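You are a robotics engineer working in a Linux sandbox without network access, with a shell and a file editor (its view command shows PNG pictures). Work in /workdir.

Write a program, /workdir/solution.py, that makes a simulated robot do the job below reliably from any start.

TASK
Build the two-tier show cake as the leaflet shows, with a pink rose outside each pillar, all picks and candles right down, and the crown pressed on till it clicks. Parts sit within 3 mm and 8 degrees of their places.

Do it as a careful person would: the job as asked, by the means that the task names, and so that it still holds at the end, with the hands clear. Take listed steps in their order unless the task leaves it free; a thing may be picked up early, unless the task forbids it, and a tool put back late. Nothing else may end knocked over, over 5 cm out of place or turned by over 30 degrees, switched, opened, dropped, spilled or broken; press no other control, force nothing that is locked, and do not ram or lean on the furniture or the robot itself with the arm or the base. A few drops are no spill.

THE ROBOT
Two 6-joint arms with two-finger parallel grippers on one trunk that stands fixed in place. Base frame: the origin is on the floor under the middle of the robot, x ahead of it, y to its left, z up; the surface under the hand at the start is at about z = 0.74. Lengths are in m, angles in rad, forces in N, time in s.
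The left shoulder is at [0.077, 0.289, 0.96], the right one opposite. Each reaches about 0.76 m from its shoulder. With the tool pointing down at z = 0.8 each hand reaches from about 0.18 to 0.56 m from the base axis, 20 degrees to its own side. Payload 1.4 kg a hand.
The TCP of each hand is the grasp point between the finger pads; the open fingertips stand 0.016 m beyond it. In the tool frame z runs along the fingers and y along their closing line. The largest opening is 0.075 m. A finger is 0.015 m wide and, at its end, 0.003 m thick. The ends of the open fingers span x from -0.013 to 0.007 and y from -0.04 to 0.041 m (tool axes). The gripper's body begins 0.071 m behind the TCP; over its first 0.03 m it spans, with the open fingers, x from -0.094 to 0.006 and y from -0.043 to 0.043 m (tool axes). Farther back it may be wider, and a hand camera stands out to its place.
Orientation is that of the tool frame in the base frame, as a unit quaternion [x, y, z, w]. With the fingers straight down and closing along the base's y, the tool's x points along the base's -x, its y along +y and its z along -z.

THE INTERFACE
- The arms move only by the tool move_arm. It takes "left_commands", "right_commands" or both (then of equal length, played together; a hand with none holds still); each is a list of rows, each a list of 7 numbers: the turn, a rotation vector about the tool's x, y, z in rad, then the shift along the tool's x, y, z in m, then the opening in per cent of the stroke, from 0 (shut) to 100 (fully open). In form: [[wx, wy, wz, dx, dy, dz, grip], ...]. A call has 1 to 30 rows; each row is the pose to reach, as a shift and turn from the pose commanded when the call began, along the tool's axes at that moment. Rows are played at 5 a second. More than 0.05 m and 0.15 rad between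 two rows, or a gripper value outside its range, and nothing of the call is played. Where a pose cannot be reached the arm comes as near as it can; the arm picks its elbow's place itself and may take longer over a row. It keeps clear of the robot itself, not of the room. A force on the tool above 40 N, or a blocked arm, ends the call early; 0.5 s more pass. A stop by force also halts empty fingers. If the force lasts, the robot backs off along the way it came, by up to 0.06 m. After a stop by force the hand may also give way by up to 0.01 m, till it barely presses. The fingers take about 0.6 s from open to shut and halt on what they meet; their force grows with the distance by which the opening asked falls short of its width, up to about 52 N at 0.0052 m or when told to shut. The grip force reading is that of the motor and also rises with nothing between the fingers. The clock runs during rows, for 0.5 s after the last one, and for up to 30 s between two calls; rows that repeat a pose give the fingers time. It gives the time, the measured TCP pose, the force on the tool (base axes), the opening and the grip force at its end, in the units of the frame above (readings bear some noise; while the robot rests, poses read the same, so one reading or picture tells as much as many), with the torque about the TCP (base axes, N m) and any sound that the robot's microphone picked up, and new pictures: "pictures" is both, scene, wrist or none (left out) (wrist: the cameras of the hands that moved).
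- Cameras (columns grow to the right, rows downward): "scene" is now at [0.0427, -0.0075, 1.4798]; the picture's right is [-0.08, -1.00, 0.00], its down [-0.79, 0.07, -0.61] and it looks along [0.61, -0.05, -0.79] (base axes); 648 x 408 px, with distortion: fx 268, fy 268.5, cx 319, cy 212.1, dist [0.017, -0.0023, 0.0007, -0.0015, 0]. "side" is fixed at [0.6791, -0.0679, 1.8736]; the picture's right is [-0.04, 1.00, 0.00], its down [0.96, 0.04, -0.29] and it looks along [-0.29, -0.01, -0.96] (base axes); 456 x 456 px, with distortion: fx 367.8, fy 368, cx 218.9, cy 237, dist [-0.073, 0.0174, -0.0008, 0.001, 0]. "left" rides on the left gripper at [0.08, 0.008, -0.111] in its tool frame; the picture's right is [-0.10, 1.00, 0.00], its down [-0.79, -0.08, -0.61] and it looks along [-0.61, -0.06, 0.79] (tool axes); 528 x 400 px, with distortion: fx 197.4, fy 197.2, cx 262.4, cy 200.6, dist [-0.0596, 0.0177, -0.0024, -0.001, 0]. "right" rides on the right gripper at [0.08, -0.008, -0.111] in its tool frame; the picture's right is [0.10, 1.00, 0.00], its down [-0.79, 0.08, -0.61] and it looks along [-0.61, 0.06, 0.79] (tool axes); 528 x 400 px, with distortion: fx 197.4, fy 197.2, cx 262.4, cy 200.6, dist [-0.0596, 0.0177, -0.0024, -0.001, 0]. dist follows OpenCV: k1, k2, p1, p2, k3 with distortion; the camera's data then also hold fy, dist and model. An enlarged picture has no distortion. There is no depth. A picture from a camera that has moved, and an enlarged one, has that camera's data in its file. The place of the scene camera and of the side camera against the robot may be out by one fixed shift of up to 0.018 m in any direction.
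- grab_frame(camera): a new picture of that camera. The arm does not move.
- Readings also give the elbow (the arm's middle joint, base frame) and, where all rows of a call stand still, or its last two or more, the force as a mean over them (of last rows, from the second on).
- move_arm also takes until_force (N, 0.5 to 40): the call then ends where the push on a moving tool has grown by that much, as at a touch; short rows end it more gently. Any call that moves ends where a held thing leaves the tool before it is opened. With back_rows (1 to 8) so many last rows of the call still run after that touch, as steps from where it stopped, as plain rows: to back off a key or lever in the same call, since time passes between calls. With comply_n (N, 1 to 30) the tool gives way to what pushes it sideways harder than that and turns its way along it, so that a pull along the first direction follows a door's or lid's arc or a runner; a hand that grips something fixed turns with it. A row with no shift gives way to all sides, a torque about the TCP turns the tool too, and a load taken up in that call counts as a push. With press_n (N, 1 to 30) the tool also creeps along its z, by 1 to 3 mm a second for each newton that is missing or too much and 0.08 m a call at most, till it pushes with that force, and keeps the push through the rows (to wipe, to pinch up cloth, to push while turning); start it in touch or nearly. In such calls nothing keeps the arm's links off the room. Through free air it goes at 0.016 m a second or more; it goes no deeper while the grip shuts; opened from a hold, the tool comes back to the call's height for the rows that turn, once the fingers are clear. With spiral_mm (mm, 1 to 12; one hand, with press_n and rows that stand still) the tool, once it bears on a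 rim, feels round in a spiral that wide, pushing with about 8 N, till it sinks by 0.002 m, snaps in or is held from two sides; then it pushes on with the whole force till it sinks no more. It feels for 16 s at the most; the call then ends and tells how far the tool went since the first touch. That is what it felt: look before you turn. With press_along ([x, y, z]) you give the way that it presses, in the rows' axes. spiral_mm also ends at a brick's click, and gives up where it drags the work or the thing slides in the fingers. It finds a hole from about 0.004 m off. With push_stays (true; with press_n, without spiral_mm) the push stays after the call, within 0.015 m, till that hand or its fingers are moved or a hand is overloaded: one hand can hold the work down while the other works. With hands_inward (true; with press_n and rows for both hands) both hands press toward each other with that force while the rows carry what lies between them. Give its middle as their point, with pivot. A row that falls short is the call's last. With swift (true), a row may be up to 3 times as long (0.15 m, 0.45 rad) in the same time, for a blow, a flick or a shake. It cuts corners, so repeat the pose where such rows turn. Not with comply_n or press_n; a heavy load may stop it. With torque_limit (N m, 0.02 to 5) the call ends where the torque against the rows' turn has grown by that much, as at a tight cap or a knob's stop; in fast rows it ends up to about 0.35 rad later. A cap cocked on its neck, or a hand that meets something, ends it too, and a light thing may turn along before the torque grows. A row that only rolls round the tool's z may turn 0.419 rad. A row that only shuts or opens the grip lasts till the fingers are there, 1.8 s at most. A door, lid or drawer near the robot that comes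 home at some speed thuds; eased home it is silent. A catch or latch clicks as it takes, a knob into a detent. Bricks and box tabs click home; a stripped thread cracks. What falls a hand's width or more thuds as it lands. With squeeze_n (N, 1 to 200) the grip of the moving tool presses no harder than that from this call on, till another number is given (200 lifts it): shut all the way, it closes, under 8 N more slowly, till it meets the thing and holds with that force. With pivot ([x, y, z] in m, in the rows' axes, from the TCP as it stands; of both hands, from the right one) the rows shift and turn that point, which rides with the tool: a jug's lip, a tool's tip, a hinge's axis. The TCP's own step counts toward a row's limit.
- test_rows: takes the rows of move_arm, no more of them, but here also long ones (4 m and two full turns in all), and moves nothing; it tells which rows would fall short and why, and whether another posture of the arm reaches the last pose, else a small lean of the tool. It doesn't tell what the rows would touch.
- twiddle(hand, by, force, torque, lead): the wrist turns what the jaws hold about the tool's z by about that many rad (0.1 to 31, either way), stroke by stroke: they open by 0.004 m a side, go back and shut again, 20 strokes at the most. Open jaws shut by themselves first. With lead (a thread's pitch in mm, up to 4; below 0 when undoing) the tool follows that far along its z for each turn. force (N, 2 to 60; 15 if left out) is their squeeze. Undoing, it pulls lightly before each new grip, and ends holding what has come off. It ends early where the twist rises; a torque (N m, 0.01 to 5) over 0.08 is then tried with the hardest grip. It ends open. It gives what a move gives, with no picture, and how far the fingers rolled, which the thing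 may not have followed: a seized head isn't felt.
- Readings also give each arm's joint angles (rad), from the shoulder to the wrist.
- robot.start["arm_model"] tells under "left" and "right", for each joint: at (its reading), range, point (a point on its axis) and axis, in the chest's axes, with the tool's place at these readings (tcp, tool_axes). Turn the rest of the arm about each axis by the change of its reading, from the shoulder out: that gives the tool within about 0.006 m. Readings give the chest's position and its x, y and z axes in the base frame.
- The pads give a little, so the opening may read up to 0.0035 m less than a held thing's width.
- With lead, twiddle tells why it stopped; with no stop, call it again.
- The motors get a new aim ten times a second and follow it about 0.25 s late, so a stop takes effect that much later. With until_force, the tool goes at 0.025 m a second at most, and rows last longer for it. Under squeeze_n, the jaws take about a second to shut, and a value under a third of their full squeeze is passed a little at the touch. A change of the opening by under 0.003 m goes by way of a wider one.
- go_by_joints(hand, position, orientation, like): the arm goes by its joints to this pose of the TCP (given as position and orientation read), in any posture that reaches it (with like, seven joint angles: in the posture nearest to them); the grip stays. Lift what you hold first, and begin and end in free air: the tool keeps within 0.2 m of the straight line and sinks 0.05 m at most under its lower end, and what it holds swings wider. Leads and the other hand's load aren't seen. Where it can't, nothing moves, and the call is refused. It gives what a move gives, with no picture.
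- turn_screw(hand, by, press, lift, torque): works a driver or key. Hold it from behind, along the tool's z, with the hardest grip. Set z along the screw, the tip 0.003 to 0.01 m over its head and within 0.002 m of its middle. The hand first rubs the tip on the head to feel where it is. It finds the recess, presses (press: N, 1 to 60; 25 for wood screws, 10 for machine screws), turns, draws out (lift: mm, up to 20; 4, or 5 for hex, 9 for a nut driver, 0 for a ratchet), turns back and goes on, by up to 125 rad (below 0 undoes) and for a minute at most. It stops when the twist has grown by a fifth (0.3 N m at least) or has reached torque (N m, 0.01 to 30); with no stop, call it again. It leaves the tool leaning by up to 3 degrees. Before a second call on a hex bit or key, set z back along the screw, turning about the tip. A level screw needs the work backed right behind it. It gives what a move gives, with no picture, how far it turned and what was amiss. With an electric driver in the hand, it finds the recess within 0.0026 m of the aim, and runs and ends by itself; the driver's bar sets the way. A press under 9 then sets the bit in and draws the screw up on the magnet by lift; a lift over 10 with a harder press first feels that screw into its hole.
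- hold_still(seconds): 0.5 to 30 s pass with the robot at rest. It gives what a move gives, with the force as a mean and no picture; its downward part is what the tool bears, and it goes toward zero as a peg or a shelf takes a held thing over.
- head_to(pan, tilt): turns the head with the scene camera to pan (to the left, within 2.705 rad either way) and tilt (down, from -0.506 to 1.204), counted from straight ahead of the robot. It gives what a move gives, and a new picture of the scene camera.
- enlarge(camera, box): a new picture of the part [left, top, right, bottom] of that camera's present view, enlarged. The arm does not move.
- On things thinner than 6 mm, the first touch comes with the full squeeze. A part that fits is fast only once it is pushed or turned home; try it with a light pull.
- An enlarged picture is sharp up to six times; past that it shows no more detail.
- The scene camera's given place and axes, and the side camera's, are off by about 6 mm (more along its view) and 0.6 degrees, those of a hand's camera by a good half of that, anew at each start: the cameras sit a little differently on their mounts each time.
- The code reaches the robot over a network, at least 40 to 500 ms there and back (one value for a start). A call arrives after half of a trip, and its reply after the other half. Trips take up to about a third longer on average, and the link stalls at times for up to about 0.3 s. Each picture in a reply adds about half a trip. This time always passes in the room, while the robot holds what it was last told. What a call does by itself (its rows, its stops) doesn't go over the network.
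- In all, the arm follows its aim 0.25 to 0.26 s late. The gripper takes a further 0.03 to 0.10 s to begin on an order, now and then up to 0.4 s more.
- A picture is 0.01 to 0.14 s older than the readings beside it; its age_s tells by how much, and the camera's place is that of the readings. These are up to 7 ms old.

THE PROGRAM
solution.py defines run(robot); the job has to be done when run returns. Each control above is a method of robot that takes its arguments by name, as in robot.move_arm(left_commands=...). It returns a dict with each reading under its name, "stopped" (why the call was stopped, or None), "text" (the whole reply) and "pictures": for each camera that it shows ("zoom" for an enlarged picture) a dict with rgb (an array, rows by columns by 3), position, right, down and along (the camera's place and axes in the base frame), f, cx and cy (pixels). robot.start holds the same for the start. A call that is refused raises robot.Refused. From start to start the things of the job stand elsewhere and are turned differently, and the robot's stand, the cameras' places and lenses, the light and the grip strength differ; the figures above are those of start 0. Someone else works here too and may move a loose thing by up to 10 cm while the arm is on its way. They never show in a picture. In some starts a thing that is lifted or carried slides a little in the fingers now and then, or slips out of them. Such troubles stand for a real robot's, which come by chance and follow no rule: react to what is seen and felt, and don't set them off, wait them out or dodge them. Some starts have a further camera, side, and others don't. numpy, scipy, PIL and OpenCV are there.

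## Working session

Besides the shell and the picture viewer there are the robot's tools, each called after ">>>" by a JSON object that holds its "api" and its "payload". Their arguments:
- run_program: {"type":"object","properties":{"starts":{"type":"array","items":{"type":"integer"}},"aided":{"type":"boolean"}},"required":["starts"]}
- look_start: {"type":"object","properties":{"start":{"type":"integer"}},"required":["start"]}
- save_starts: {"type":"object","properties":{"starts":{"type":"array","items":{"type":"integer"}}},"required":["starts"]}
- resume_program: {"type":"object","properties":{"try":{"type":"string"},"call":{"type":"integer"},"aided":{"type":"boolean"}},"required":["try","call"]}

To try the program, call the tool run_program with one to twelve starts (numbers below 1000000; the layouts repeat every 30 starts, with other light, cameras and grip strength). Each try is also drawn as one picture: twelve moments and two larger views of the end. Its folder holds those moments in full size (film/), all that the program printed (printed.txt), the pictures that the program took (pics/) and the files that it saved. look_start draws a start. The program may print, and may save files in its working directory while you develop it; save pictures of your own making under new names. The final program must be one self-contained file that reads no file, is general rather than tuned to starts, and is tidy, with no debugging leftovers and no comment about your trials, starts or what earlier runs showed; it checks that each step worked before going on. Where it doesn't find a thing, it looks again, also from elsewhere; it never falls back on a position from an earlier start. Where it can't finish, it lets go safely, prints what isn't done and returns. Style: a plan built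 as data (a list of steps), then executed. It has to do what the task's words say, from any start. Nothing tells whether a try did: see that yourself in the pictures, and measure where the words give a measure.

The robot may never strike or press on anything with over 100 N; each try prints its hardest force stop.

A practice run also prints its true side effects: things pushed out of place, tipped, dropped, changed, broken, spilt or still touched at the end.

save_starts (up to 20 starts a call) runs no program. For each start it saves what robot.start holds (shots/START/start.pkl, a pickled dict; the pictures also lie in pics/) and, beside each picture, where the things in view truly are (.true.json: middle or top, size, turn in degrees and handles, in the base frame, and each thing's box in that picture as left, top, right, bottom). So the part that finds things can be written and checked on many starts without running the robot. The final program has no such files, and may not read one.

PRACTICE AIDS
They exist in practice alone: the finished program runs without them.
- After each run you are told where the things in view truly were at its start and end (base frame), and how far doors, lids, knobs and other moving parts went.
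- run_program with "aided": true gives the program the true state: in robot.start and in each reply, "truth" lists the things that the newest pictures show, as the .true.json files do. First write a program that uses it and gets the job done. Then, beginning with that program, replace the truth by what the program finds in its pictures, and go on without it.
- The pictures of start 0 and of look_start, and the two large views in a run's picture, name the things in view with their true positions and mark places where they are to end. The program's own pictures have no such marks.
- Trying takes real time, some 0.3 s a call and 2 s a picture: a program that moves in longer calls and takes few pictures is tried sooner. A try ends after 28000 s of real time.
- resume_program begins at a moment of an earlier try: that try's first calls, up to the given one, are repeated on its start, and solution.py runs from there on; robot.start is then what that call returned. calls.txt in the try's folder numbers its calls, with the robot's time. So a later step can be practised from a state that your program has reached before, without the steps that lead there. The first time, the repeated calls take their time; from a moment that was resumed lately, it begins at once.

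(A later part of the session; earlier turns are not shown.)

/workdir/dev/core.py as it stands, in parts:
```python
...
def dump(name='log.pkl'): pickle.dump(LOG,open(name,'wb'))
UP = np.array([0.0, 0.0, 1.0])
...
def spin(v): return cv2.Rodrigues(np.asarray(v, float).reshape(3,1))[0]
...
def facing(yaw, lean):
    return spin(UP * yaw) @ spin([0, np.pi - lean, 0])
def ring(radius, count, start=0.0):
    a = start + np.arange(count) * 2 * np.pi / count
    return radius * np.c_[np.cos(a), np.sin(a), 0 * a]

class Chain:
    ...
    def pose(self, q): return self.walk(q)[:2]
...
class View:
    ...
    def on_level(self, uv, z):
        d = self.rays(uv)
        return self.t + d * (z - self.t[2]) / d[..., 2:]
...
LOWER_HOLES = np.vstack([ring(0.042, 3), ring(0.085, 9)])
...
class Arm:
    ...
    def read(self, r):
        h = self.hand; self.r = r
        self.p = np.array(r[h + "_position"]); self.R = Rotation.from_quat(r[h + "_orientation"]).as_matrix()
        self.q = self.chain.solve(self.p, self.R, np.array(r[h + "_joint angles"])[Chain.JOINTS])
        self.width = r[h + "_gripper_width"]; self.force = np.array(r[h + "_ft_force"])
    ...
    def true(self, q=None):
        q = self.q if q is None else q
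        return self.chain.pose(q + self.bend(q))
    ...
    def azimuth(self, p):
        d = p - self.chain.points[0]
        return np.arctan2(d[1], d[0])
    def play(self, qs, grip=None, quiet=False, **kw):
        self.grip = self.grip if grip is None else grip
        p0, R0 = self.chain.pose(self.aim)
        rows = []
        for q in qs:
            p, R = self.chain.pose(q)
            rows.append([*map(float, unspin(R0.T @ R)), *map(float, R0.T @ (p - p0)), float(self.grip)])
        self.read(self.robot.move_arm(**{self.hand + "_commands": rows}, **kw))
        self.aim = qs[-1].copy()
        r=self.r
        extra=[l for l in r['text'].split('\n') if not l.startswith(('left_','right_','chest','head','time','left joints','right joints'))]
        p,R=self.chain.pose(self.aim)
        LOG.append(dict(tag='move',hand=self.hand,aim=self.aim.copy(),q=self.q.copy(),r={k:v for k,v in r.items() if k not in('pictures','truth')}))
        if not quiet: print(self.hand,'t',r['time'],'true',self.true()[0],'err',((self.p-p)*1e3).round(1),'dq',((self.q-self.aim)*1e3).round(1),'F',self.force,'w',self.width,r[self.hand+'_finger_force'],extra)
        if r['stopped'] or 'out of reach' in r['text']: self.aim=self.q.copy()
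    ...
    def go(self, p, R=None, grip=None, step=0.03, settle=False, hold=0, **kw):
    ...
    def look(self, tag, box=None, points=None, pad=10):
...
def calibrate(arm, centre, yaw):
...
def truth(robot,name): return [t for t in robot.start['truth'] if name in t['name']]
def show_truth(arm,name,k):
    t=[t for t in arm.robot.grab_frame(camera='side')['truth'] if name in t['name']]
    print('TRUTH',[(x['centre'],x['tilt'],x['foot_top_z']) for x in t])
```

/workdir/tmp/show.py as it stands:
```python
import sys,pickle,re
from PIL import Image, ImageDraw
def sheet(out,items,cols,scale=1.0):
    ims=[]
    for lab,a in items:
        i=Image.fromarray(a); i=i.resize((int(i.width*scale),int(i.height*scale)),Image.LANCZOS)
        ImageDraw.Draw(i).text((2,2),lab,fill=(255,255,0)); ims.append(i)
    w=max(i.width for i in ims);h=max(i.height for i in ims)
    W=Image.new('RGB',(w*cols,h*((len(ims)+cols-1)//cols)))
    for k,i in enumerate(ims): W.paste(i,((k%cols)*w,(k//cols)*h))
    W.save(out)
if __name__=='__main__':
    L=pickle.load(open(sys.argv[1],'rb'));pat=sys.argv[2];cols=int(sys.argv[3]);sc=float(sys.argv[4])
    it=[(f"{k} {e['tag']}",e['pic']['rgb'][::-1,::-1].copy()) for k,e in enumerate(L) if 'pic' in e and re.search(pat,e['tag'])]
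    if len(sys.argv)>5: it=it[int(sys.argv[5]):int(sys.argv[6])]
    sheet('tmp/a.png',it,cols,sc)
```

```bash
cd /workdir; python3 -c "import matplotlib; print(matplotlib.__version__)"; head -60 runs/011_start0/printed.txt | cut -c1-120; head -30 runs/011_start13/printed.txt | cut -c1-120
```

```text
far 1 [ 9.5 -1.6  5.8  5.3  4.1  5.1] [ 2.8 -5.6 -1.8  1.9  0.1  1.6]
far 2 [9.9 2.  9.2 7.5 8.9 7.9] [ 1.  -6.  -1.2 -0.8  1.4 -0.2]
far 3 [ 2.5  9.  16.6 13.2  7.   9.7] [-4.8 -3.  -4.6  1.8 -7.5 -3.5]
far 4 [11.1 14.7 24.  18.6 12.4 12.7] [-2.5 -1.3 -8.   3.8 -5.3 -5. ]
far 5 [13.4 16.6 22.4 18.8 17.2 14.9] [-3.3 -3.4 -2.4 -1.9 -4.2 -7.7]
far 6 [21.9 19.7 24.  21.6 21.8 19.5] [-1.1 -4.3  0.  -3.6 -3.3 -6.7]
far 7 [24.6 22.8 27.7 25.2 25.3 26.8] [-1.7 -5.2  0.3 -4.2 -4.1 -1.8]
far 8 [28.5 23.5 24.9 26.7 29.9 29.7] [-1.7 -8.5  7.1 -8.  -3.1 -3.5]
far 8 [28.5 23.4 25.4 27.1 29.9 29.7] [-1.7 -8.6  6.6 -7.3 -3.1 -3.5]
far 8 [28.8 23.7 26.  27.3 30.  29.7] [-1.6 -8.3  6.  -7.1 -3.  -3.4]
far 7 [25.5 23.8 28.3 25.6 28.3 27.4] [-1.2 -4.2 -0.3 -3.6  0.5 -0.9]
far 6 [25.6 23.  28.2 25.6 25.7 23.9] [ 0.8 -1.  -4.2  2.3  2.5 -0.1]
far 5 [17.7 22.2 26.9 20.9 19.4 21.8] [-1.2  2.2 -6.9  1.4 -0.9  2.6]
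far 4 [19.8 22.9 22.2 18.8 18.8 16.9] [ 1.9  6.9 -6.2  4.3  4.2  1.3]
far 3 [17.9 18.6 13.8 12.7 16.1 15.4] [ 2.9  6.6 -1.8  1.1  6.2  5.1]
far 2 [12.7 19.8 16.1 14.1 11.4 12.7] [ 2.4 11.8 -8.1  9.2  5.1  7.1]
far 1 [12.3 15.2  7.9  5.5  9.8  7.8] [ 4.1 11.2 -3.9  2.3  8.7  5.7]
far 0 [ 7.9 10.2  7.2  5.3  2.8  4.1] [ 3.9 10.2 -7.2  8.   4.2  6.1]
far -1 [ 3.3  3.9 -4.6 -3.   0.5 -0.1] [3.7 7.9 0.6 1.5 6.8 5.8]
far -2 [-1.1  4.  -1.6 -2.7 -3.4 -2.8] [ 3.4 12.  -6.4  7.9  6.8  7.7]
far -3 [ -7.9  -2.8 -10.4 -11.1  -9.6  -9.8] [ 2.   9.2 -1.6  1.3  3.6  3.3]
far -4 [ -9.  -10.4 -23.  -22.1 -11.9 -13.2] [ 3.5  5.6  7.  -9.2  6.2  4.2]
far -4 [ -9.8  -7.4 -19.9 -21.2 -11.2 -14.7] [ 3.1  8.6  3.9 -7.8  7.2  2. ]
far -4 [ -9.8  -7.4 -19.6 -21.  -11.2 -14.7] [ 3.1  8.6  3.6 -7.4  7.2  2. ]
far 8 [26.  21.9 30.3 28.9 30.8 26.7] [ -3.  -10.1   1.7  -4.6  -1.8  -8. ]
far 8 [25.3 23.2 32.  30.2 28.6 25.9] [-3.4 -8.8  0.  -2.8 -5.  -9.2]
far -4 [ -1.9  -3.2 -13.7 -12.5  -9.  -13.9] [ 7.1 12.8 -2.3  5.2 10.5  3.1]
far -4 [ -2.8  -3.3 -14.1 -12.8  -9.2 -14.1] [ 6.6 12.7 -1.9  4.8 10.2  2.8]
far 0 [ 2.1 -1.1  7.5  3.6 -3.4 -2.2] [ 1.1 -1.1 -7.5  5.4 -5.  -3.3]
far 0 [ 1.9 -1.5  7.3  3.2 -3.5 -2.6] [ 0.9 -1.5 -7.3  4.9 -5.3 -3.9]
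near 1 [7.7 3.5 2.6 1.3 2.5 3.4] [ 1.8 -0.5  1.4 -4.1 -2.2 -0.9]
near 2 [-1.2  5.9  7.1  8.1  2.2  6.2] [-4.6 -2.1  0.9  0.1 -8.7 -2.7]
near 3 [6.5 8.7 6.7 7.9 8.7 6.8] [-2.7 -3.3  5.3 -6.1 -5.  -7.8]
near 4 [ 5.3 11.7 13.6 14.6  8.2 10.9] [ -5.3  -4.3   2.4  -2.1 -11.8  -7.7]
near 5 [22.1 18.2 16.9 17.1 19.3 20.1] [ 1.1 -1.8  3.1 -4.3 -1.   0.2]
near 6 [18.8 19.8 20.2 21.1 18.4 23.6] [-2.6 -4.2  3.8 -4.3 -8.4 -0.7]
near 7 [21.4 26.4 23.9 23.8 24.9 26.8] [-3.3 -1.6  4.1 -6.2 -4.7 -1.8]
near 8 [19.8 30.6 27.3 27.5 25.8 31.7] [-6.1 -1.4  4.7 -6.8 -9.3 -0.5]
near 8 [25.9 32.2 28.2 28.3 26.  30.9] [-3.1  0.2  3.8 -5.5 -8.9 -1.7]
near 8 [25.8 32.6 28.5 28.3 26.  30.9] [-3.1  0.6  3.5 -5.5 -9.  -1.7]
near 7 [25.8 32.6 28.5 28.3 26.  30.9] [-1.1  4.6 -0.5  0.5 -3.   4.3]
near 6 [21.2 30.6 26.7 24.1 23.1 25.9] [-1.4  6.6 -2.7  0.1 -1.4  2.8]
near 5 [21.6 26.7 21.7 20.4 22.6 23.3] [ 0.8  6.7 -1.7  0.6  3.9  5. ]
near 4 [23.8 25.3 21.5 19.9 22.3 21.3] [ 3.9  9.3 -5.5  5.8  9.5  8. ]
near 3 [15.8 17.3 14.4 12.9 12.6 13. ] [ 1.9  5.3 -2.4  1.4  0.8  1.5]
near 2 [15.5 18.1 15.7 12.1 13.1 10. ] [ 3.8 10.1 -7.7  6.1  7.6  3. ]
near 1 [12.7 10.6  7.8  6.   5.3  7.1] [ 4.4  6.6 -3.8  3.   2.   4.7]
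near 0 [8.4 9.4 7.5 4.9 3.8 3.3] [ 4.2  9.4 -7.5  7.4  5.6  5. ]
near -1 [ 7.7 -2.8 -6.3 -4.6  2.8 -0.9] [ 5.9  1.2  2.3 -0.8 10.2  4.6]
near -2 [-3.1 -2.7 -5.7 -6.1 -5.1 -4.9] [ 2.5  5.3 -2.3  2.9  4.3  4.7]
near -3 [-4.1 -4.8 -7.5 -7.1 -6.5 -9. ] [ 3.9  7.2 -4.5  7.4  8.3  4.5]
near -4 [-16.1 -11.8 -15.3 -16.1 -14.1 -12. ] [-0.   4.2 -0.7 -0.2  2.9  6. ]
near -4 [-16.1 -11.8 -15.3 -16.1 -14.1 -12. ] [-0.   4.2 -0.7 -0.2  2.9  6. ]
near -4 [-16.1 -11.8 -15.3 -16.1 -14.1 -12. ] [-0.   4.2 -0.7 -0.2  2.9  6. ]
near 8 [28.2 30.7 34.1 34.9 30.2 30.5] [-1.9 -1.3 -2.1  4.4 -2.7 -2.3]
near 8 [26.3 29.4 32.6 33.3 28.3 29. ] [-2.8 -2.6 -0.6  2.  -5.5 -4.5]
near -4 [-10.1  -9.   -9.5 -12.8 -14.6 -15.5] [ 3.   7.  -6.5  4.9  2.1  0.8]
near -4 [ -9.7  -8.6 -10.  -13.3 -13.2 -15.8] [ 3.1  7.4 -6.   4.   4.1  0.3]
near 0 [-4.1 -7.8 -6.7 -1.8 -3.7 -0. ] [-2.  -7.8  6.7 -2.7 -5.6 -0. ]
near 0 [-7.  -7.6 -6.2 -1.5 -6.  -1.7] [-3.5 -7.6  6.2 -2.3 -9.  -2.5]
far 1 [4.2 0.7 0.2 1.6 3.7 3.4] [ 0.1 -3.3  3.8 -3.6 -0.5 -1. ]
far 2 [ 4.6  6.7 11.1  8.8  8.3  6.7] [-1.7 -1.3 -3.1  1.3  0.4 -2. ]
far 3 [5.1 5.5 4.5 6.5 7.6 5.8] [-3.4 -6.5  7.5 -8.3 -6.6 -9.4]
far 4 [ 8.1 10.  12.6 14.  12.2 13.1] [-4.  -6.   3.4 -3.  -5.7 -4.4]
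far 5 [16.9  9.9  6.1 12.  16.7 16.1] [ -1.6 -10.1  13.9 -11.9  -5.   -5.8]
far 6 [23.4 15.6 16.9 19.7 22.1 19.9] [-0.3 -8.4  7.1 -6.5 -2.9 -6.2]
far 7 [22.8 24.4 22.4 23.4 24.8 25. ] [-2.6 -3.6  5.6 -6.9 -4.7 -4.5]
far 8 [30.9 25.4 23.4 27.8 30.5 29.2] [-0.5 -6.6  8.6 -6.3 -2.3 -4.1]
far 8 [31.3 25.7 23.9 27.9 30.6 29.3] [-0.4 -6.3  8.1 -6.1 -2.2 -4. ]
far 8 [31.3 25.7 23.9 27.9 30.6 29.3] [-0.4 -6.3  8.1 -6.1 -2.2 -4. ]
far 7 [27.4 26.2 26.6 27.3 28.8 28.2] [-0.3 -1.8  1.4 -1.   1.2  0.4]
far 6 [27.1 25.7 23.9 24.8 28.3 25.6] [1.6 1.7 0.1 1.2 6.4 2.4]
far 5 [26.5 27.5 37.6 30.1 25.  23. ] [  3.3   7.5 -17.6  15.2   7.5   4.5]
far 4 [21.4 22.9 15.4 15.1 20.8 18.3] [ 2.7  6.9  0.6 -1.4  7.2  3.5]
far 3 [18.9 20.7  8.6 10.7 15.7 16.2] [ 3.5  8.7  3.4 -2.   5.6  6.3]
far 2 [14.4 16.9  6.7  6.6 11.7 10.9] [ 3.2  8.9  1.3 -2.1  5.6  4.3]
far 1 [13.7 16.9  6.6  6.4  9.5  8.7] [ 4.9 12.9 -2.6  3.6  8.2  7.1]
far 0 [ 8.7  5.  -6.5 -4.2  3.   1. ] [ 4.3  5.   6.5 -6.2  4.4  1.5]
far -1 [ 3.1  6.3 -6.4 -4.3 -0.9 -2.5] [ 3.5 10.3  2.4 -0.5  4.7  2.2]
far -2 [  2.9   1.2 -10.   -9.1  -1.9  -5.7] [ 5.4  9.2  2.  -1.6  9.1  3.4]
far -3 [ -2.   -0.1 -12.4 -11.   -7.7  -8.3] [ 5.  11.9  0.4  1.4  6.5  5.6]
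far -4 [ -7.6  -4.7 -16.  -16.5 -11.2 -12.3] [ 4.2 11.3  0.  -0.8  7.3  5.5]
far -4 [ -8.3  -4.9 -18.1 -17.7 -11.3 -12.5] [ 3.9 11.1  2.1 -2.6  7.   5.3]
far -4 [ -8.3  -4.9 -18.1 -17.7 -11.3 -12.5] [ 3.9 11.1  2.1 -2.6  7.   5.3]
far 8 [24.5 28.2 33.3 30.1 26.6 26.7] [-3.7 -3.8 -1.3 -2.8 -8.1 -7.9]
far 8 [26.1 27.7 32.8 30.1 26.9 27.1] [-2.9 -4.3 -0.8 -2.8 -7.6 -7.3]
far -4 [ -6.3  -3.5 -15.1 -14.5 -13.2 -12.5] [ 4.9 12.5 -0.9  2.3  4.2  5.3]
far -4 [ -6.5  -3.2 -13.8 -13.8 -13.2 -12.5] [ 4.8 12.8 -2.2  3.3  4.2  5.2]
far 0 [ 0.6 -2.9 -3.5  0.4 -3.7 -4. ] [ 0.3 -2.9  3.5  0.5 -5.6 -6. ]
far 0 [ 2.9 -2.3  0.3  1.8 -0.6 -1.3] [ 1.5 -2.3 -0.3  2.7 -0.9 -1.9]Traceback (most recent call last):
  File "<string>", line 1, in <module>
    import matplotlib; print(matplotlib.__version__)
    ^^^^^^^^^^^^^^^^^
ModuleNotFoundError: No module named 'matplotlib'
```

```bash
cd /workdir; cat > dev/e8.py <<'EOF'
def run(robot):
  try: run2(robot)
  finally: dump()
def run2(robot):
    L=Arm(robot,'left');R=Arm(robot,'right')
    R.go([0.25,-0.33,0.98],facing(0,0),quiet=True)
    for name,p,lean in [('far',[0.56,-0.02,0.90],42),('near',[0.37,0.27,0.87],35)]:
        p=np.array(p);R0=facing(L.azimuth(p),np.radians(lean));L.go(p,R0,hold=3,quiet=True)
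        G=spin(UP*L.azimuth(p))
        err=lambda:(L.p-L.chain.pose(L.aim)[0])@G*1e3
        for mode in ['fast','slow','settle','tiny','zero']:
            E=[];Q=[]
            for k in range(7):
                if mode in('fast','slow','settle'):
                    L.go(p+UP*0.025,quiet=True)
                    L.go(p,step=0.003 if mode=='slow' else 0.015,settle=mode=='settle',quiet=True)
                elif mode=='tiny': L.go(p+UP*0.0001*(k%2+1),quiet=True)
                else: L.play([L.aim]*3,quiet=True)
                a=err();L.read(robot.hold_still(seconds=0.5));b=err();E.append([*a,*b]);Q.append((L.q-L.aim)*1e3)
            E=np.array(E);print(name,mode,'mean',E.mean(0).round(1),'sd',E.std(0).round(2),'q',np.mean(Q,0).round(1),np.std(Q,0).round(1))
            if mode in('tiny',): print(E.round(1))
EOF
cat dev/core.py dev/e8.py > solution.py
```

```text
(no output)
```

>>> {"api": "run_program", "payload": {"starts": [0,13], "aided": true}}

```text
start 0: the program ran to its end; ended at 233 s after 185 calls; force stops 0; side effects: none; picture: runs/012_start0/film.png
truly, at the start (base frame, m): lower cake tier middle [0.486, -0.009, 0.773], turned -91.0 degrees; pink sugar rose middle [0.358, 0.32, 0.774], turned -82.0 degrees; yellow sugar rose middle [0.367, 0.262, 0.774], turned -82.0 degrees; yellow sugar rose middle [0.375, 0.205, 0.774], turned -82.0 degrees; pink sugar rose middle [0.416, 0.328, 0.774], turned -82.0 degrees; yellow sugar rose middle [0.424, 0.27, 0.774], turned -82.0 degrees; yellow sugar rose middle [0.432, 0.213, 0.774], turned -82.0 degrees; pink sugar rose middle [0.473, 0.336, 0.774], turned -82.0 degrees; yellow sugar rose middle [0.481, 0.279, 0.774], turned -82.0 degrees; yellow sugar rose middle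 [0.49, 0.221, 0.774], turned -82.0 degrees; cake pillar middle [0.531, 0.344, 0.785], turned -82.0 degrees; cake pillar middle [0.539, 0.287, 0.785], turned -82.0 degrees; cake pillar middle [0.547, 0.229, 0.785], turned -82.0 degrees; upper cake tier middle [0.51, -0.355, 0.804], turned -100.0 degrees; blue cake candle middle [0.364, -0.263, 0.778], turned -100.0 degrees; blue cake candle middle [0.357, -0.307, 0.778], turned -100.0 degrees
truly, at the end (base frame, m): lower cake tier middle [0.486, -0.009, 0.773], turned -91.0 degrees; pink sugar rose middle [0.358, 0.32, 0.774], turned -82.0 degrees; yellow sugar rose middle [0.367, 0.262, 0.774], turned -82.0 degrees; yellow sugar rose middle [0.375, 0.205, 0.774], turned -82.0 degrees; pink sugar rose middle [0.416, 0.328, 0.774], turned -82.0 degrees; yellow sugar rose middle [0.424, 0.27, 0.774], turned -82.0 degrees; yellow sugar rose middle [0.432, 0.213, 0.774], turned -82.0 degrees; pink sugar rose middle [0.473, 0.336, 0.774], turned -82.0 degrees; yellow sugar rose middle [0.481, 0.279, 0.774], turned -82.0 degrees; yellow sugar rose middle [0.49, 0.221, 0.774], turned -82.0 degrees; cake pillar middle [0.531, 0.344, 0.785], turned -82.0 degrees; cake pillar middle [0.539, 0.287, 0.785], turned -82.0 degrees; cake pillar middle [0.547, 0.229, 0.785], turned -82.0 degrees; upper cake tier middle [0.51, -0.355, 0.804], turned -100.0 degrees; blue cake candle middle [0.364, -0.263, 0.778], turned -100.0 degrees; blue cake candle middle [0.357, -0.307, 0.778], turned -100.0 degrees
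far fast mean [ 0.9 -0.4  4.3  0.7 -0.1  4.1] sd [0.48 0.35 1.13 0.56 0.13 1.37] q [ 0.7 -3.1 -8.4  7.   2.4  1.4] [0.2 0.8 5.1 3.6 0.6 0.9]
far slow mean [0.3 0.3 3.2 0.3 0.2 3.2] sd [0.39 0.26 0.95 0.37 0.17 0.96] q [ 0.2 -2.4 -7.6  8.1  2.2  0.1] [0.4 1.9 3.7 2.8 1.  0.6]
far settle mean [ 0.3 -0.2 -0.2  0.3 -0.2 -0.2] sd [0.37 0.27 1.13 0.37 0.28 1.21] q [ 0.4  0.7 -0.1 -1.4  0.3  0.8] [0.5 1.1 3.5 4.  1.3 1.2]
far tiny mean [-0.4 -0.5 -2.  -0.3 -0.5 -1.9] sd [0.08 0.02 0.15 0.08 0.02 0.14] q [ 0.6  1.4  4.3 -3.7 -1.  -0.5] [0.2 0.6 1.4 1.5 0.6 0. ]
[[-0.5 -0.5 -2.1 -0.5 -0.5 -2.1]
 [-0.4 -0.5 -2.2 -0.4 -0.5 -2.1]
 [-0.4 -0.5 -2.  -0.4 -0.5 -2. ]
 [-0.4 -0.5 -2.  -0.4 -0.5 -2. ]
 [-0.4 -0.5 -1.9 -0.3 -0.5 -1.8]
 [-0.3 -0.5 -1.9 -0.3 -0.5 -1.9]
 [-0.3 -0.5 -1.7 -0.3 -0.5 -1.7]]
far zero mean [-0.3 -0.5 -1.5 -0.3 -0.5 -1.5] sd [0.06 0.03 0.1  0.05 0.04 0.11] q [ 0.6  0.9  3.6 -2.8 -1.2 -0.5] [0.1 0.3 0.5 0.4 0.  0.1]
near fast mean [ 0.9 -0.5  1.6  0.7 -0.3  1.6] sd [0.41 0.46 0.36 0.41 0.29 0.25] q [ 1.4 -3.2 -2.9  2.6  1.8  3.8] [1.1 1.5 1.2 1.3 1.2 0.9]
near slow mean [ 0.6 -0.4  1.6  0.7 -0.4  1.6] sd [0.38 0.43 0.45 0.37 0.29 0.34] q [ 2.1 -3.5 -2.6  2.6  2.5  2.4] [1.1 2.  1.2 1.7 1.  0.5]
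near settle mean [ 0.2 -0.4 -0.1  0.2 -0.4 -0.1] sd [0.4  0.28 0.4  0.39 0.28 0.4 ] q [ 1.3  0.8 -0.3 -0.7  0.2  1.5] [1.2 0.9 1.4 0.9 1.8 1.7]
near tiny mean [0.7 0.1 0.2 0.7 0.1 0.2] sd [0.   0.05 0.05 0.   0.05 0.05] q [ 0.4  1.4 -1.2 -1.8  2.   2.1] [0.2 0.1 0.1 0.2 0.1 0.2]
[[0.7 0.1 0.2 0.7 0.1 0.2]
 [0.7 0.1 0.1 0.7 0.1 0.1]
 [0.7 0.1 0.2 0.7 0.1 0.2]
 [0.7 0.2 0.2 0.7 0.2 0.1]
 [0.7 0.2 0.2 0.7 0.2 0.2]
 [0.7 0.2 0.1 0.7 0.2 0.1]
 [0.7 0.2 0.2 0.7 0.2 0.2]]
near zero mean [0.7 0.2 0.2 0.7 0.2 0.2] sd [0. 0. 0. 0. 0. 0.] q [ 0.2  1.3 -1.3 -1.5  1.9  1.9] [0. 0. 0. 0. 0. 0.]

start 13: the program ran to its end; ended at 250 s after 185 calls; force stops 0; side effects: none; picture: runs/012_start13/film.png
truly, at the start (base frame, m): lower cake tier middle [0.51, 0.012, 0.773], turned -86.0 degrees; pink sugar rose middle [0.362, 0.336, 0.774], turned -90.0 degrees; yellow sugar rose middle [0.363, 0.278, 0.774], turned -90.0 degrees; yellow sugar rose middle [0.363, 0.22, 0.774], turned -90.0 degrees; pink sugar rose middle [0.42, 0.337, 0.774], turned -90.0 degrees; yellow sugar rose middle [0.421, 0.279, 0.774], turned -90.0 degrees; yellow sugar rose middle [0.421, 0.221, 0.774], turned -90.0 degrees; pink sugar rose middle [0.478, 0.337, 0.774], turned -90.0 degrees; yellow sugar rose middle [0.479, 0.279, 0.774], turned -90.0 degrees; yellow sugar rose middle [0.479, 0.221, 0.774], turned -90.0 degrees; cake pillar middle [0.536, 0.337, 0.785], turned -90.0 degrees; cake pillar middle [0.537, 0.279, 0.785], turned -90.0 degrees; cake pillar middle [0.537, 0.221, 0.785], turned -90.0 degrees; upper cake tier middle [0.527, -0.351, 0.804], turned -106.0 degrees; blue cake candle middle [0.392, -0.244, 0.778], turned -106.0 degrees; blue cake candle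 middle [0.38, -0.286, 0.778], turned -106.0 degrees
truly, at the end (base frame, m): lower cake tier middle [0.51, 0.012, 0.773], turned -86.0 degrees; pink sugar rose middle [0.362, 0.336, 0.774], turned -90.0 degrees; yellow sugar rose middle [0.363, 0.278, 0.774], turned -90.0 degrees; yellow sugar rose middle [0.363, 0.22, 0.774], turned -90.0 degrees; pink sugar rose middle [0.42, 0.337, 0.774], turned -90.0 degrees; yellow sugar rose middle [0.421, 0.279, 0.774], turned -90.0 degrees; yellow sugar rose middle [0.421, 0.221, 0.774], turned -90.0 degrees; pink sugar rose middle [0.478, 0.337, 0.774], turned -90.0 degrees; yellow sugar rose middle [0.479, 0.279, 0.774], turned -90.0 degrees; yellow sugar rose middle [0.479, 0.221, 0.774], turned -90.0 degrees; cake pillar middle [0.536, 0.337, 0.785], turned -90.0 degrees; cake pillar middle [0.537, 0.279, 0.785], turned -90.0 degrees; cake pillar middle [0.537, 0.221, 0.785], turned -90.0 degrees; upper cake tier middle [0.527, -0.351, 0.804], turned -106.0 degrees; blue cake candle middle [0.392, -0.244, 0.778], turned -106.0 degrees; blue cake candle middle [0.38, -0.286, 0.778], turned -106.0 degrees
far fast mean [-0.2 -0.8  1.9 -0.3 -0.7  1.8] sd [0.58 0.42 0.84 0.57 0.25 0.82] q [ 0.4 -5.2  3.4 -0.7 -2.9  0.4] [0.5 1.4 3.7 1.6 1.3 0.9]
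far slow mean [-0.3 -1.3  2.2 -0.4 -1.2  2. ] sd [0.23 0.65 0.81 0.31 0.22 0.84] q [ 1.4 -4.2 -0.1  3.1 -2.3 -1. ] [0.4 1.  3.9 3.  0.9 0.7]
far settle mean [-0.3 -0.8 -0.8 -0.3 -0.7 -0.8] sd [0.26 0.15 0.69 0.25 0.17 0.69] q [ 1.4 -0.   2.7 -1.6  0.7 -0.2] [0.6 1.9 1.7 2.3 2.8 1.1]
far tiny mean [-0.7 -0.7 -1.3 -0.7 -0.7 -1.4] sd [0.03 0.02 0.14 0.   0.   0.09] q [ 0.7  0.7  2.3  0.7 -2.5 -2.2] [0.  0.1 0.3 0.3 0.  0. ]
[[-0.6 -0.7 -1.  -0.7 -0.7 -1.2]
 [-0.7 -0.7 -1.4 -0.7 -0.7 -1.4]
 [-0.7 -0.7 -1.3 -0.7 -0.7 -1.3]
 [-0.7 -0.7 -1.4 -0.7 -0.7 -1.4]
 [-0.7 -0.7 -1.3 -0.7 -0.7 -1.3]
 [-0.7 -0.7 -1.4 -0.7 -0.7 -1.5]
 [-0.7 -0.7 -1.4 -0.7 -0.7 -1.4]]
far zero mean [-0.9 -0.7 -1.4 -0.9 -0.7 -1.5] sd [0.05 0.01 0.05 0.05 0.01 0.05] q [ 0.6  0.2  3.7 -0.2 -2.5 -2.2] [0.  0.2 0.5 0.3 0.  0. ]
near fast mean [0.1 0.2 1.  0.  0.3 1.1] sd [0.34 0.45 0.48 0.36 0.26 0.45] q [ 0.3 -3.  -1.9  4.2  1.1 -4. ] [1.4 1.  1.8 2.8 1.8 1.7]
near slow mean [0.6 0.1 1.5 0.4 0.2 1.4] sd [0.3  0.37 0.23 0.29 0.22 0.38] q [-0.  -3.1 -2.8  3.9 -0.4 -4.8] [0.8 1.3 1.3 2.2 0.3 0.7]
near settle mean [-0.3 -0.3 -0.4 -0.3 -0.3 -0.4] sd [0.38 0.14 0.29 0.36 0.14 0.29] q [ 2.3  0.9  0.5  0.3  2.4 -0.8] [1.4 1.7 1.7 0.9 2.7 3.1]
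near tiny mean [-0.2 -0.3 -0.5 -0.2 -0.3 -0.5] sd [0.   0.03 0.05 0.   0.   0.05] q [ 3.3  1.1  0.6 -0.7  5.3  3.8] [0.  0.1 0.1 0.2 0.  0. ]
[[-0.2 -0.2 -0.5 -0.2 -0.3 -0.5]
 [-0.2 -0.3 -0.5 -0.2 -0.3 -0.5]
 [-0.2 -0.3 -0.4 -0.2 -0.3 -0.4]
 [-0.2 -0.3 -0.5 -0.2 -0.3 -0.5]
 [-0.2 -0.3 -0.4 -0.2 -0.3 -0.4]
 [-0.2 -0.3 -0.5 -0.2 -0.3 -0.5]
 [-0.2 -0.3 -0.4 -0.2 -0.3 -0.4]]
near zero mean [-0.2 -0.3 -0.4 -0.2 -0.3 -0.4] sd [0. 0. 0. 0. 0. 0.] q [ 3.3  1.   0.5 -0.4  5.3  3.8] [0. 0. 0. 0. 0. 0.]
```

```bash
cd /workdir; cat runs/012_start0/printed.txt runs/012_start13/printed.txt
```

```text
far fast mean [ 0.9 -0.4  4.3  0.7 -0.1  4.1] sd [0.48 0.35 1.13 0.56 0.13 1.37] q [ 0.7 -3.1 -8.4  7.   2.4  1.4] [0.2 0.8 5.1 3.6 0.6 0.9]
far slow mean [0.3 0.3 3.2 0.3 0.2 3.2] sd [0.39 0.26 0.95 0.37 0.17 0.96] q [ 0.2 -2.4 -7.6  8.1  2.2  0.1] [0.4 1.9 3.7 2.8 1.  0.6]
far settle mean [ 0.3 -0.2 -0.2  0.3 -0.2 -0.2] sd [0.37 0.27 1.13 0.37 0.28 1.21] q [ 0.4  0.7 -0.1 -1.4  0.3  0.8] [0.5 1.1 3.5 4.  1.3 1.2]
far tiny mean [-0.4 -0.5 -2.  -0.3 -0.5 -1.9] sd [0.08 0.02 0.15 0.08 0.02 0.14] q [ 0.6  1.4  4.3 -3.7 -1.  -0.5] [0.2 0.6 1.4 1.5 0.6 0. ]
[[-0.5 -0.5 -2.1 -0.5 -0.5 -2.1]
 [-0.4 -0.5 -2.2 -0.4 -0.5 -2.1]
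 [-0.4 -0.5 -2.  -0.4 -0.5 -2. ]
 [-0.4 -0.5 -2.  -0.4 -0.5 -2. ]
 [-0.4 -0.5 -1.9 -0.3 -0.5 -1.8]
 [-0.3 -0.5 -1.9 -0.3 -0.5 -1.9]
 [-0.3 -0.5 -1.7 -0.3 -0.5 -1.7]]
far zero mean [-0.3 -0.5 -1.5 -0.3 -0.5 -1.5] sd [0.06 0.03 0.1  0.05 0.04 0.11] q [ 0.6  0.9  3.6 -2.8 -1.2 -0.5] [0.1 0.3 0.5 0.4 0.  0.1]
near fast mean [ 0.9 -0.5  1.6  0.7 -0.3  1.6] sd [0.41 0.46 0.36 0.41 0.29 0.25] q [ 1.4 -3.2 -2.9  2.6  1.8  3.8] [1.1 1.5 1.2 1.3 1.2 0.9]
near slow mean [ 0.6 -0.4  1.6  0.7 -0.4  1.6] sd [0.38 0.43 0.45 0.37 0.29 0.34] q [ 2.1 -3.5 -2.6  2.6  2.5  2.4] [1.1 2.  1.2 1.7 1.  0.5]
near settle mean [ 0.2 -0.4 -0.1  0.2 -0.4 -0.1] sd [0.4  0.28 0.4  0.39 0.28 0.4 ] q [ 1.3  0.8 -0.3 -0.7  0.2  1.5] [1.2 0.9 1.4 0.9 1.8 1.7]
near tiny mean [0.7 0.1 0.2 0.7 0.1 0.2] sd [0.   0.05 0.05 0.   0.05 0.05] q [ 0.4  1.4 -1.2 -1.8  2.   2.1] [0.2 0.1 0.1 0.2 0.1 0.2]
[[0.7 0.1 0.2 0.7 0.1 0.2]
 [0.7 0.1 0.1 0.7 0.1 0.1]
 [0.7 0.1 0.2 0.7 0.1 0.2]
 [0.7 0.2 0.2 0.7 0.2 0.1]
 [0.7 0.2 0.2 0.7 0.2 0.2]
 [0.7 0.2 0.1 0.7 0.2 0.1]
 [0.7 0.2 0.2 0.7 0.2 0.2]]
near zero mean [0.7 0.2 0.2 0.7 0.2 0.2] sd [0. 0. 0. 0. 0. 0.] q [ 0.2  1.3 -1.3 -1.5  1.9  1.9] [0. 0. 0. 0. 0. 0.]
far fast mean [-0.2 -0.8  1.9 -0.3 -0.7  1.8] sd [0.58 0.42 0.84 0.57 0.25 0.82] q [ 0.4 -5.2  3.4 -0.7 -2.9  0.4] [0.5 1.4 3.7 1.6 1.3 0.9]
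far slow mean [-0.3 -1.3  2.2 -0.4 -1.2  2. ] sd [0.23 0.65 0.81 0.31 0.22 0.84] q [ 1.4 -4.2 -0.1  3.1 -2.3 -1. ] [0.4 1.  3.9 3.  0.9 0.7]
far settle mean [-0.3 -0.8 -0.8 -0.3 -0.7 -0.8] sd [0.26 0.15 0.69 0.25 0.17 0.69] q [ 1.4 -0.   2.7 -1.6  0.7 -0.2] [0.6 1.9 1.7 2.3 2.8 1.1]
far tiny mean [-0.7 -0.7 -1.3 -0.7 -0.7 -1.4] sd [0.03 0.02 0.14 0.   0.   0.09] q [ 0.7  0.7  2.3  0.7 -2.5 -2.2] [0.  0.1 0.3 0.3 0.  0. ]
[[-0.6 -0.7 -1.  -0.7 -0.7 -1.2]
 [-0.7 -0.7 -1.4 -0.7 -0.7 -1.4]
 [-0.7 -0.7 -1.3 -0.7 -0.7 -1.3]
 [-0.7 -0.7 -1.4 -0.7 -0.7 -1.4]
 [-0.7 -0.7 -1.3 -0.7 -0.7 -1.3]
 [-0.7 -0.7 -1.4 -0.7 -0.7 -1.5]
 [-0.7 -0.7 -1.4 -0.7 -0.7 -1.4]]
far zero mean [-0.9 -0.7 -1.4 -0.9 -0.7 -1.5] sd [0.05 0.01 0.05 0.05 0.01 0.05] q [ 0.6  0.2  3.7 -0.2 -2.5 -2.2] [0.  0.2 0.5 0.3 0.  0. ]
near fast mean [0.1 0.2 1.  0.  0.3 1.1] sd [0.34 0.45 0.48 0.36 0.26 0.45] q [ 0.3 -3.  -1.9  4.2  1.1 -4. ] [1.4 1.  1.8 2.8 1.8 1.7]
near slow mean [0.6 0.1 1.5 0.4 0.2 1.4] sd [0.3  0.37 0.23 0.29 0.22 0.38] q [-0.  -3.1 -2.8  3.9 -0.4 -4.8] [0.8 1.3 1.3 2.2 0.3 0.7]
near settle mean [-0.3 -0.3 -0.4 -0.3 -0.3 -0.4] sd [0.38 0.14 0.29 0.36 0.14 0.29] q [ 2.3  0.9  0.5  0.3  2.4 -0.8] [1.4 1.7 1.7 0.9 2.7 3.1]
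near tiny mean [-0.2 -0.3 -0.5 -0.2 -0.3 -0.5] sd [0.   0.03 0.05 0.   0.   0.05] q [ 3.3  1.1  0.6 -0.7  5.3  3.8] [0.  0.1 0.1 0.2 0.  0. ]
[[-0.2 -0.2 -0.5 -0.2 -0.3 -0.5]
 [-0.2 -0.3 -0.5 -0.2 -0.3 -0.5]
 [-0.2 -0.3 -0.4 -0.2 -0.3 -0.4]
 [-0.2 -0.3 -0.5 -0.2 -0.3 -0.5]
 [-0.2 -0.3 -0.4 -0.2 -0.3 -0.4]
 [-0.2 -0.3 -0.5 -0.2 -0.3 -0.5]
 [-0.2 -0.3 -0.4 -0.2 -0.3 -0.4]]
near zero mean [-0.2 -0.3 -0.4 -0.2 -0.3 -0.4] sd [0. 0. 0. 0. 0. 0.] q [ 3.3  1.   0.5 -0.4  5.3  3.8] [0. 0. 0. 0. 0. 0.]
```

```bash
cd /workdir; cat > dev/e9.py <<'EOF'
def run(robot):
  try: run2(robot)
  finally: dump()
UPPER=ring(0.04,6)
def blobs(v,kind,z):
    a=cv2.GaussianBlur(v.rgb.astype(np.float32),(0,0),1)+4;r,g,b=a[...,0],a[...,1],a[...,2]
    m=(b>1.45*r)&(g>1.2*r) if kind=='blue' else (r>2.2*g)&(r>1.9*b)&(b>0.9*g)
    n,l,st,ce=cv2.connectedComponentsWithStats(m.astype(np.uint8))
    k=np.argsort(-st[1:,4])[:6 if kind=='blue' else 1]+1
    return v.on_level(ce[k],z),st[k,4]
def run2(robot):
    L=Arm(robot,'left');R=Arm(robot,'right')
    tr=truth(robot,'lower')[0];c=np.array([*tr['centre'][:2],0.806]);yaw=np.radians(tr['yaw']+90)
    L.go([0.25,0.47,1.0],facing(0,0))
    c2,y2=calibrate(R,c,yaw)
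    R.go(R.goal[0]+[-.05,-.03,.05]);R.go([0.36,-0.33,0.93],facing(0,0.1),hold=2)
    v=R.look('rack',points=np.array([[0.32,-0.42,0.78],[0.32,-0.22,0.78],[0.44,-0.42,0.82],[0.44,-0.22,0.82]]))
    print(blobs(v,'blue',0.791),blobs(v,'red',0.80))
    for p,lean in [([0.35,-0.39,0.85],25),([0.36,-0.26,0.84],35),([0.40,-0.31,0.86],35)]:
        R.go(p,facing(R.azimuth(np.array(p)),np.radians(lean)),hold=2);t=np.array([*p[:2],0.79]);R.look('close',points=np.vstack([t+ring(0.035,8),t+UP*0.035]))
    R.go([0.3,-0.33,0.98],facing(0,0.2))
    L.go([0.4,0.15,0.97],facing(-0.4,0.5))
    c1,y1=calibrate(L,c,yaw)
    H=LOWER_HOLES@spin(UP*y1).T+c1
    for name,k,zg,hole,lean,op in [('pillar',2,0.817,0,35,55),('pillar',1,0.817,2,35,55),('pillar',0,0.817,1,35,55)]:
        t=np.array([*truth(robot,name)[k]['centre'][:2],zg]);lean=np.radians(lean)
        L.go([*L.goal[0][:2],0.91])
        L.go([*t[:2],0.87],facing(L.azimuth(t),lean),grip=op,hold=2);L.look('pabove',points=[t+UP*.02,t-UP*.05],pad=15)
        L.go(t,step=0.015,settle=True)
        L.go(t,grip=0,hold=5,squeeze_n=20);L.look('pat',box=[218,105,306,215])
        L.go(t+UP*0.05,step=0.01,settle=True);L.look('plift',box=[218,105,306,215])
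        h=H[hole]+UP*(zg-0.748)
        L.go([*t[:2],0.925])
        L.go([*h[:2],0.925],facing(L.azimuth(h),lean))
        L.go(h+UP*0.008,settle=True);L.look('phover',box=[218,95,306,215])
        L.go(h-UP*0.03,step=0.004,hold=1)
        L.go(L.goal[0],grip=op,hold=4);L.look('pdone',box=[218,105,306,215])
        L.go(h+UP*0.02,step=0.015)
    L.go([0.42,0.15,0.95]);L.go([0.42,0.10,0.90],facing(-1.1,np.radians(55)),grip=100)
    R.go([0.45,-0.1,0.96],facing(0.55,0.6),hold=2);R.look('pillars',points=np.vstack([c+ring(.1,8),c+UP*.06]))
    R.go([0.45,-0.3,0.96])
    u=truth(robot,'upper')[0];t=np.array([*u['centre'][:2],0.84]);lean=np.radians(40)
    R.go(t+UP*0.08,facing(R.azimuth(t),lean),grip=50,hold=2);R.look('uabove',points=t-UP*0.03+ring(.066,8))
    R.go(t,step=0.015,settle=True);R.look('uat',points=np.vstack([t-UP*0.03+ring(.05,8),t+UP*.02]))
    R.go(t,grip=0,hold=5,squeeze_n=200)
    R.go(t+UP*0.05,step=0.01)
    R.go([0.5,-0.25,0.97]);R.go([0.49,-0.17,1.0],hold=3);show_truth(R,'upper',0)
    for dy in (0,-0.5):
        R.go([0.49,-0.17,1.02],facing(R.azimuth(t)-dy,lean),hold=3)
        p=R.true()[0];L.look('under',points=np.vstack([p-UP*0.09+ring(.07,8),p+UP*.02]))
        R.look('uhigh',points=np.vstack([p-UP*0.03+ring(.05,8),p+UP*.02]));show_truth(R,'upper',0)
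    print(c2,y2,R.flaws.tolist(),R.cam_shift.tolist(),L.flaws.tolist(),L.cam_shift.tolist())
EOF
sed -i 's/if not quiet: print/if not quiet and VERBOSE: print/; s/^LOG=\[\]/LOG=[];VERBOSE=0/' dev/core.py; cat dev/core.py dev/e9.py > solution.py
```

```text
(no output)
```

>>> {"api": "run_program", "payload": {"starts": [0], "aided": true}}

```text
start 0: the program ran to its end; ended at 153 s after 104 calls; force stops 0; side effects: cake upper is still touched; picture: runs/013_start0/film.png
truly, at the start (base frame, m): lower cake tier middle [0.486, -0.009, 0.773], turned -91.0 degrees; pink sugar rose middle [0.358, 0.32, 0.774], turned -82.0 degrees; yellow sugar rose middle [0.367, 0.262, 0.774], turned -82.0 degrees; yellow sugar rose middle [0.375, 0.205, 0.774], turned -82.0 degrees; pink sugar rose middle [0.416, 0.328, 0.774], turned -82.0 degrees; yellow sugar rose middle [0.424, 0.27, 0.774], turned -82.0 degrees; yellow sugar rose middle [0.432, 0.213, 0.774], turned -82.0 degrees; pink sugar rose middle [0.473, 0.336, 0.774], turned -82.0 degrees; yellow sugar rose middle [0.481, 0.279, 0.774], turned -82.0 degrees; yellow sugar rose middle [0.49, 0.221, 0.774], turned -82.0 degrees; cake pillar middle [0.531, 0.344, 0.785], turned -82.0 degrees; cake pillar middle [0.539, 0.287, 0.785], turned -82.0 degrees; cake pillar middle [0.547, 0.229, 0.785], turned -82.0 degrees; upper cake tier middle [0.51, -0.355, 0.804], turned -100.0 degrees; blue cake candle middle [0.364, -0.263, 0.778], turned -100.0 degrees; blue cake candle middle [0.357, -0.307, 0.778], turned -100.0 degrees
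truly, at the end (base frame, m): lower cake tier middle [0.486, -0.009, 0.773], turned -91.0 degrees; pink sugar rose middle [0.358, 0.32, 0.774], turned -82.0 degrees; yellow sugar rose middle [0.367, 0.262, 0.774], turned -82.0 degrees; yellow sugar rose middle [0.375, 0.205, 0.774], turned -82.0 degrees; pink sugar rose middle [0.416, 0.328, 0.774], turned -82.0 degrees; yellow sugar rose middle [0.424, 0.27, 0.774], turned -82.0 degrees; yellow sugar rose middle [0.432, 0.213, 0.774], turned -82.0 degrees; pink sugar rose middle [0.473, 0.336, 0.774], turned -82.0 degrees; yellow sugar rose middle [0.481, 0.279, 0.774], turned -82.0 degrees; yellow sugar rose middle [0.49, 0.221, 0.774], turned -82.0 degrees; cake pillar middle [0.466, 0.027, 0.815], turned -120.0 degrees; cake pillar middle [0.465, -0.045, 0.815], turned -120.0 degrees; cake pillar middle [0.529, -0.01, 0.815], turned -107.0 degrees; upper cake tier middle [0.482, -0.172, 0.975], turned -72.0 degrees; blue cake candle middle [0.364, -0.263, 0.779], turned -100.0 degrees; blue cake candle middle [0.357, -0.307, 0.779], turned -100.0 degrees
.3 -0.3  0.8  0.2 -0.9 -1.6  0.3 -1.7 -0.1 -0.8  2.5 -0.1 -3.1 -0.3  0.1  0.2 -2.   0.1  1.7  2.9]
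(array([[ 0.3581, -0.2666,  0.791 ],
       [ 0.3444, -0.3528,  0.791 ],
       [ 0.3515, -0.3095,  0.791 ],
       [ 0.3911, -0.3608,  0.791 ],
       [ 0.405 , -0.2747,  0.791 ],
       [ 0.3983, -0.3177,  0.791 ]]), array([1005,  988,  948,  881,  840,  813], dtype=int32)) (array([[ 0.3528, -0.3983,  0.8   ]]), array([2652], dtype=int32))
(np.float64(11.953959287679858), array([ 0.0022,  0.0308, -0.0225,  0.0012,  0.0108, -0.0018]), 12, np.float64(0.04604071232014277))
(np.float64(9.949799889634065), array([-0.0064,  0.0355, -0.0136,  0.0015,  0.0092, -0.0003]), 10, np.float64(0.050200110365935934))
tips [ 65.9747 156.5    456.6364 122.5   ] shift [0.405  1.2915 0.4065] [-0.0558 -0.667   0.054   0.6457]
(np.float64(10.943375826606712), array([-0.0051,  0.0383, -0.0122,  0.0001,  0.008 ,  0.0017]), 11, np.float64(0.05662417339328895))
(np.float64(10.953317017349491), array([-0.0084,  0.0341, -0.0158,  0.0013,  0.0071, -0.0021]), 11, np.float64(0.046682982650509505))
(np.float64(6.923784218961444), array([ 0.0068,  0.0283, -0.0279,  0.0011,  0.0105, -0.0025]), 7, np.float64(0.07621578103855634))
flaws [-0.9369 -0.571  -0.0079  0.9914 -1.7834 -0.9071] [0.905  1.6311 1.0929 0.0514] [ 0.0932 -0.0253  0.1653] cake [-0.0011 -0.0003  0.005 ] lash [-0.0455  0.0056 -0.0044  0.0597 -0.0313] res [-0.2  0.6  0.8  0.9 -1.5 -0.4 -0.8  0.9 -1.5  0.5  1.3 -0.2 -0.3 -0.2 -2.2  0.4  2.4 -0.2 -0.5  0.3  0.  -0.2  0.2 -0.5  0.4 -0.3  3.6 -1.6 -2.3  1.4]
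TRUTH [([0.482, -0.169, 0.959], 2, [0.899, 1.018])]
TRUTH [([0.481, -0.169, 0.977], 3, [0.917, 1.037])]
TRUTH [([0.482, -0.172, 0.975], 3, [0.915, 1.036])]
[ 0.4845 -0.0101  0.806 ] -0.017699509093343408 [0.0012719158656186562, -0.02135280235642747, 0.0034466050236307976, 0.012512062333497909, 0.016674502083035107, 0.024916836961943703, 0.001010777548636288, 0.0025975513982084376, 0.001363044552192316, 0.00019601357720276622, -0.00026585471934888194, -0.0014643026930535473, -0.0012948554541763082] [0.004215637273824559, 0.00042351270871814083, 0.003051689280411027] [-0.01635123909982834, -0.009965892909960103, -0.0001384345588146209, 0.017302743799950872, -0.031126700900903984, -0.015831133427473647, 0.0009049564914390009, 0.0016311420722533965, 0.0010929472307510755, 5.1361744625559656e-05, 0.0016271259048649207, -0.0004410733519090247, 0.002885211656099644] [0.0004050333577188592, 0.0012914983266671047, 0.000406455008907542]
```

```bash
cd /workdir; cut -c1-900 runs/013_start0/printed.txt | grep -v '^(' ; python3 tmp/show.py runs/013_start0/log.pkl '^(rack|close|under|pillars)$' 4 0.95
```

```text
tips [ 65.8493 142.5    451.9324 175.5   ] shift [4.2156 0.4235 3.0517] [-0.0334  0.4008  0.0345 -0.4136]
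flaws [ 0.0729 -1.2234  0.1975  0.7169  0.9554  1.4276] [1.0108 2.5976 1.363  0.196 ] [-0.0152 -0.0839 -0.0742] cake [-0.0015 -0.0011 -0.0002] lash [-0.0009 -0.0293 -0.0476 -0.0492  0.1283] res [-0.7  0.3 -0.4  1.3  1.3 -0.5  0.3  1.1  0.5  0.3 -0.3 -0.3  0.8  0.2 -0.9 -1.6  0.3 -1.7 -0.1 -0.8  2.5 -0.1 -3.1 -0.3  0.1  0.2 -2.   0.1  1.7  2.9]
       [ 0.3444, -0.3528,  0.791 ],
       [ 0.3515, -0.3095,  0.791 ],
       [ 0.3911, -0.3608,  0.791 ],
       [ 0.405 , -0.2747,  0.791 ],
       [ 0.3983, -0.3177,  0.791 ]]), array([1005,  988,  948,  881,  840,  813], dtype=int32)) (array([[ 0.3528, -0.3983,  0.8   ]]), array([2652], dtype=int32))
tips [ 65.9747 156.5    456.6364 122.5   ] shift [0.405  1.2915 0.4065] [-0.0558 -0.667   0.054   0.6457]
flaws [-0.9369 -0.571  -0.0079  0.9914 -1.7834 -0.9071] [0.905  1.6311 1.0929 0.0514] [ 0.0932 -0.0253  0.1653] cake [-0.0011 -0.0003  0.005 ] lash [-0.0455  0.0056 -0.0044  0.0597 -0.0313] res [-0.2  0.6  0.8  0.9 -1.5 -0.4 -0.8  0.9 -1.5  0.5  1.3 -0.2 -0.3 -0.2 -2.2  0.4  2.4 -0.2 -0.5  0.3  0.  -0.2  0.2 -0.5  0.4 -0.3  3.6 -1.6 -2.3  1.4]
TRUTH [([0.482, -0.169, 0.959], 2, [0.899, 1.018])]
TRUTH [([0.481, -0.169, 0.977], 3, [0.917, 1.037])]
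TRUTH [([0.482, -0.172, 0.975], 3, [0.915, 1.036])]
[ 0.4845 -0.0101  0.806 ] -0.017699509093343408 [0.0012719158656186562, -0.02135280235642747, 0.0034466050236307976, 0.012512062333497909, 0.016674502083035107, 0.024916836961943703, 0.001010777548636288, 0.0025975513982084376, 0.001363044552192316, 0.00019601357720276622, -0.00026585471934888194, -0.0014643026930535473, -0.0012948554541763082] [0.004215637273824559, 0.00042351270871814083, 0.003051689280411027] [-0.01635123909982834, -0.009965892909960103, -0.0001384345588146209, 0.017302743799950872, -0.031126700900903984, -0.015831133427473647, 0.0009049564914390009, 0.0016311420722533965, 0.0010929472307510755, 5.1361744625559656e-05, 0.0016271259048649207, -0.0004410733519090247, 0.002885211656099644] [0.0004050333577188592, 0.0012914983266671047, 0.000406455008907542]
```

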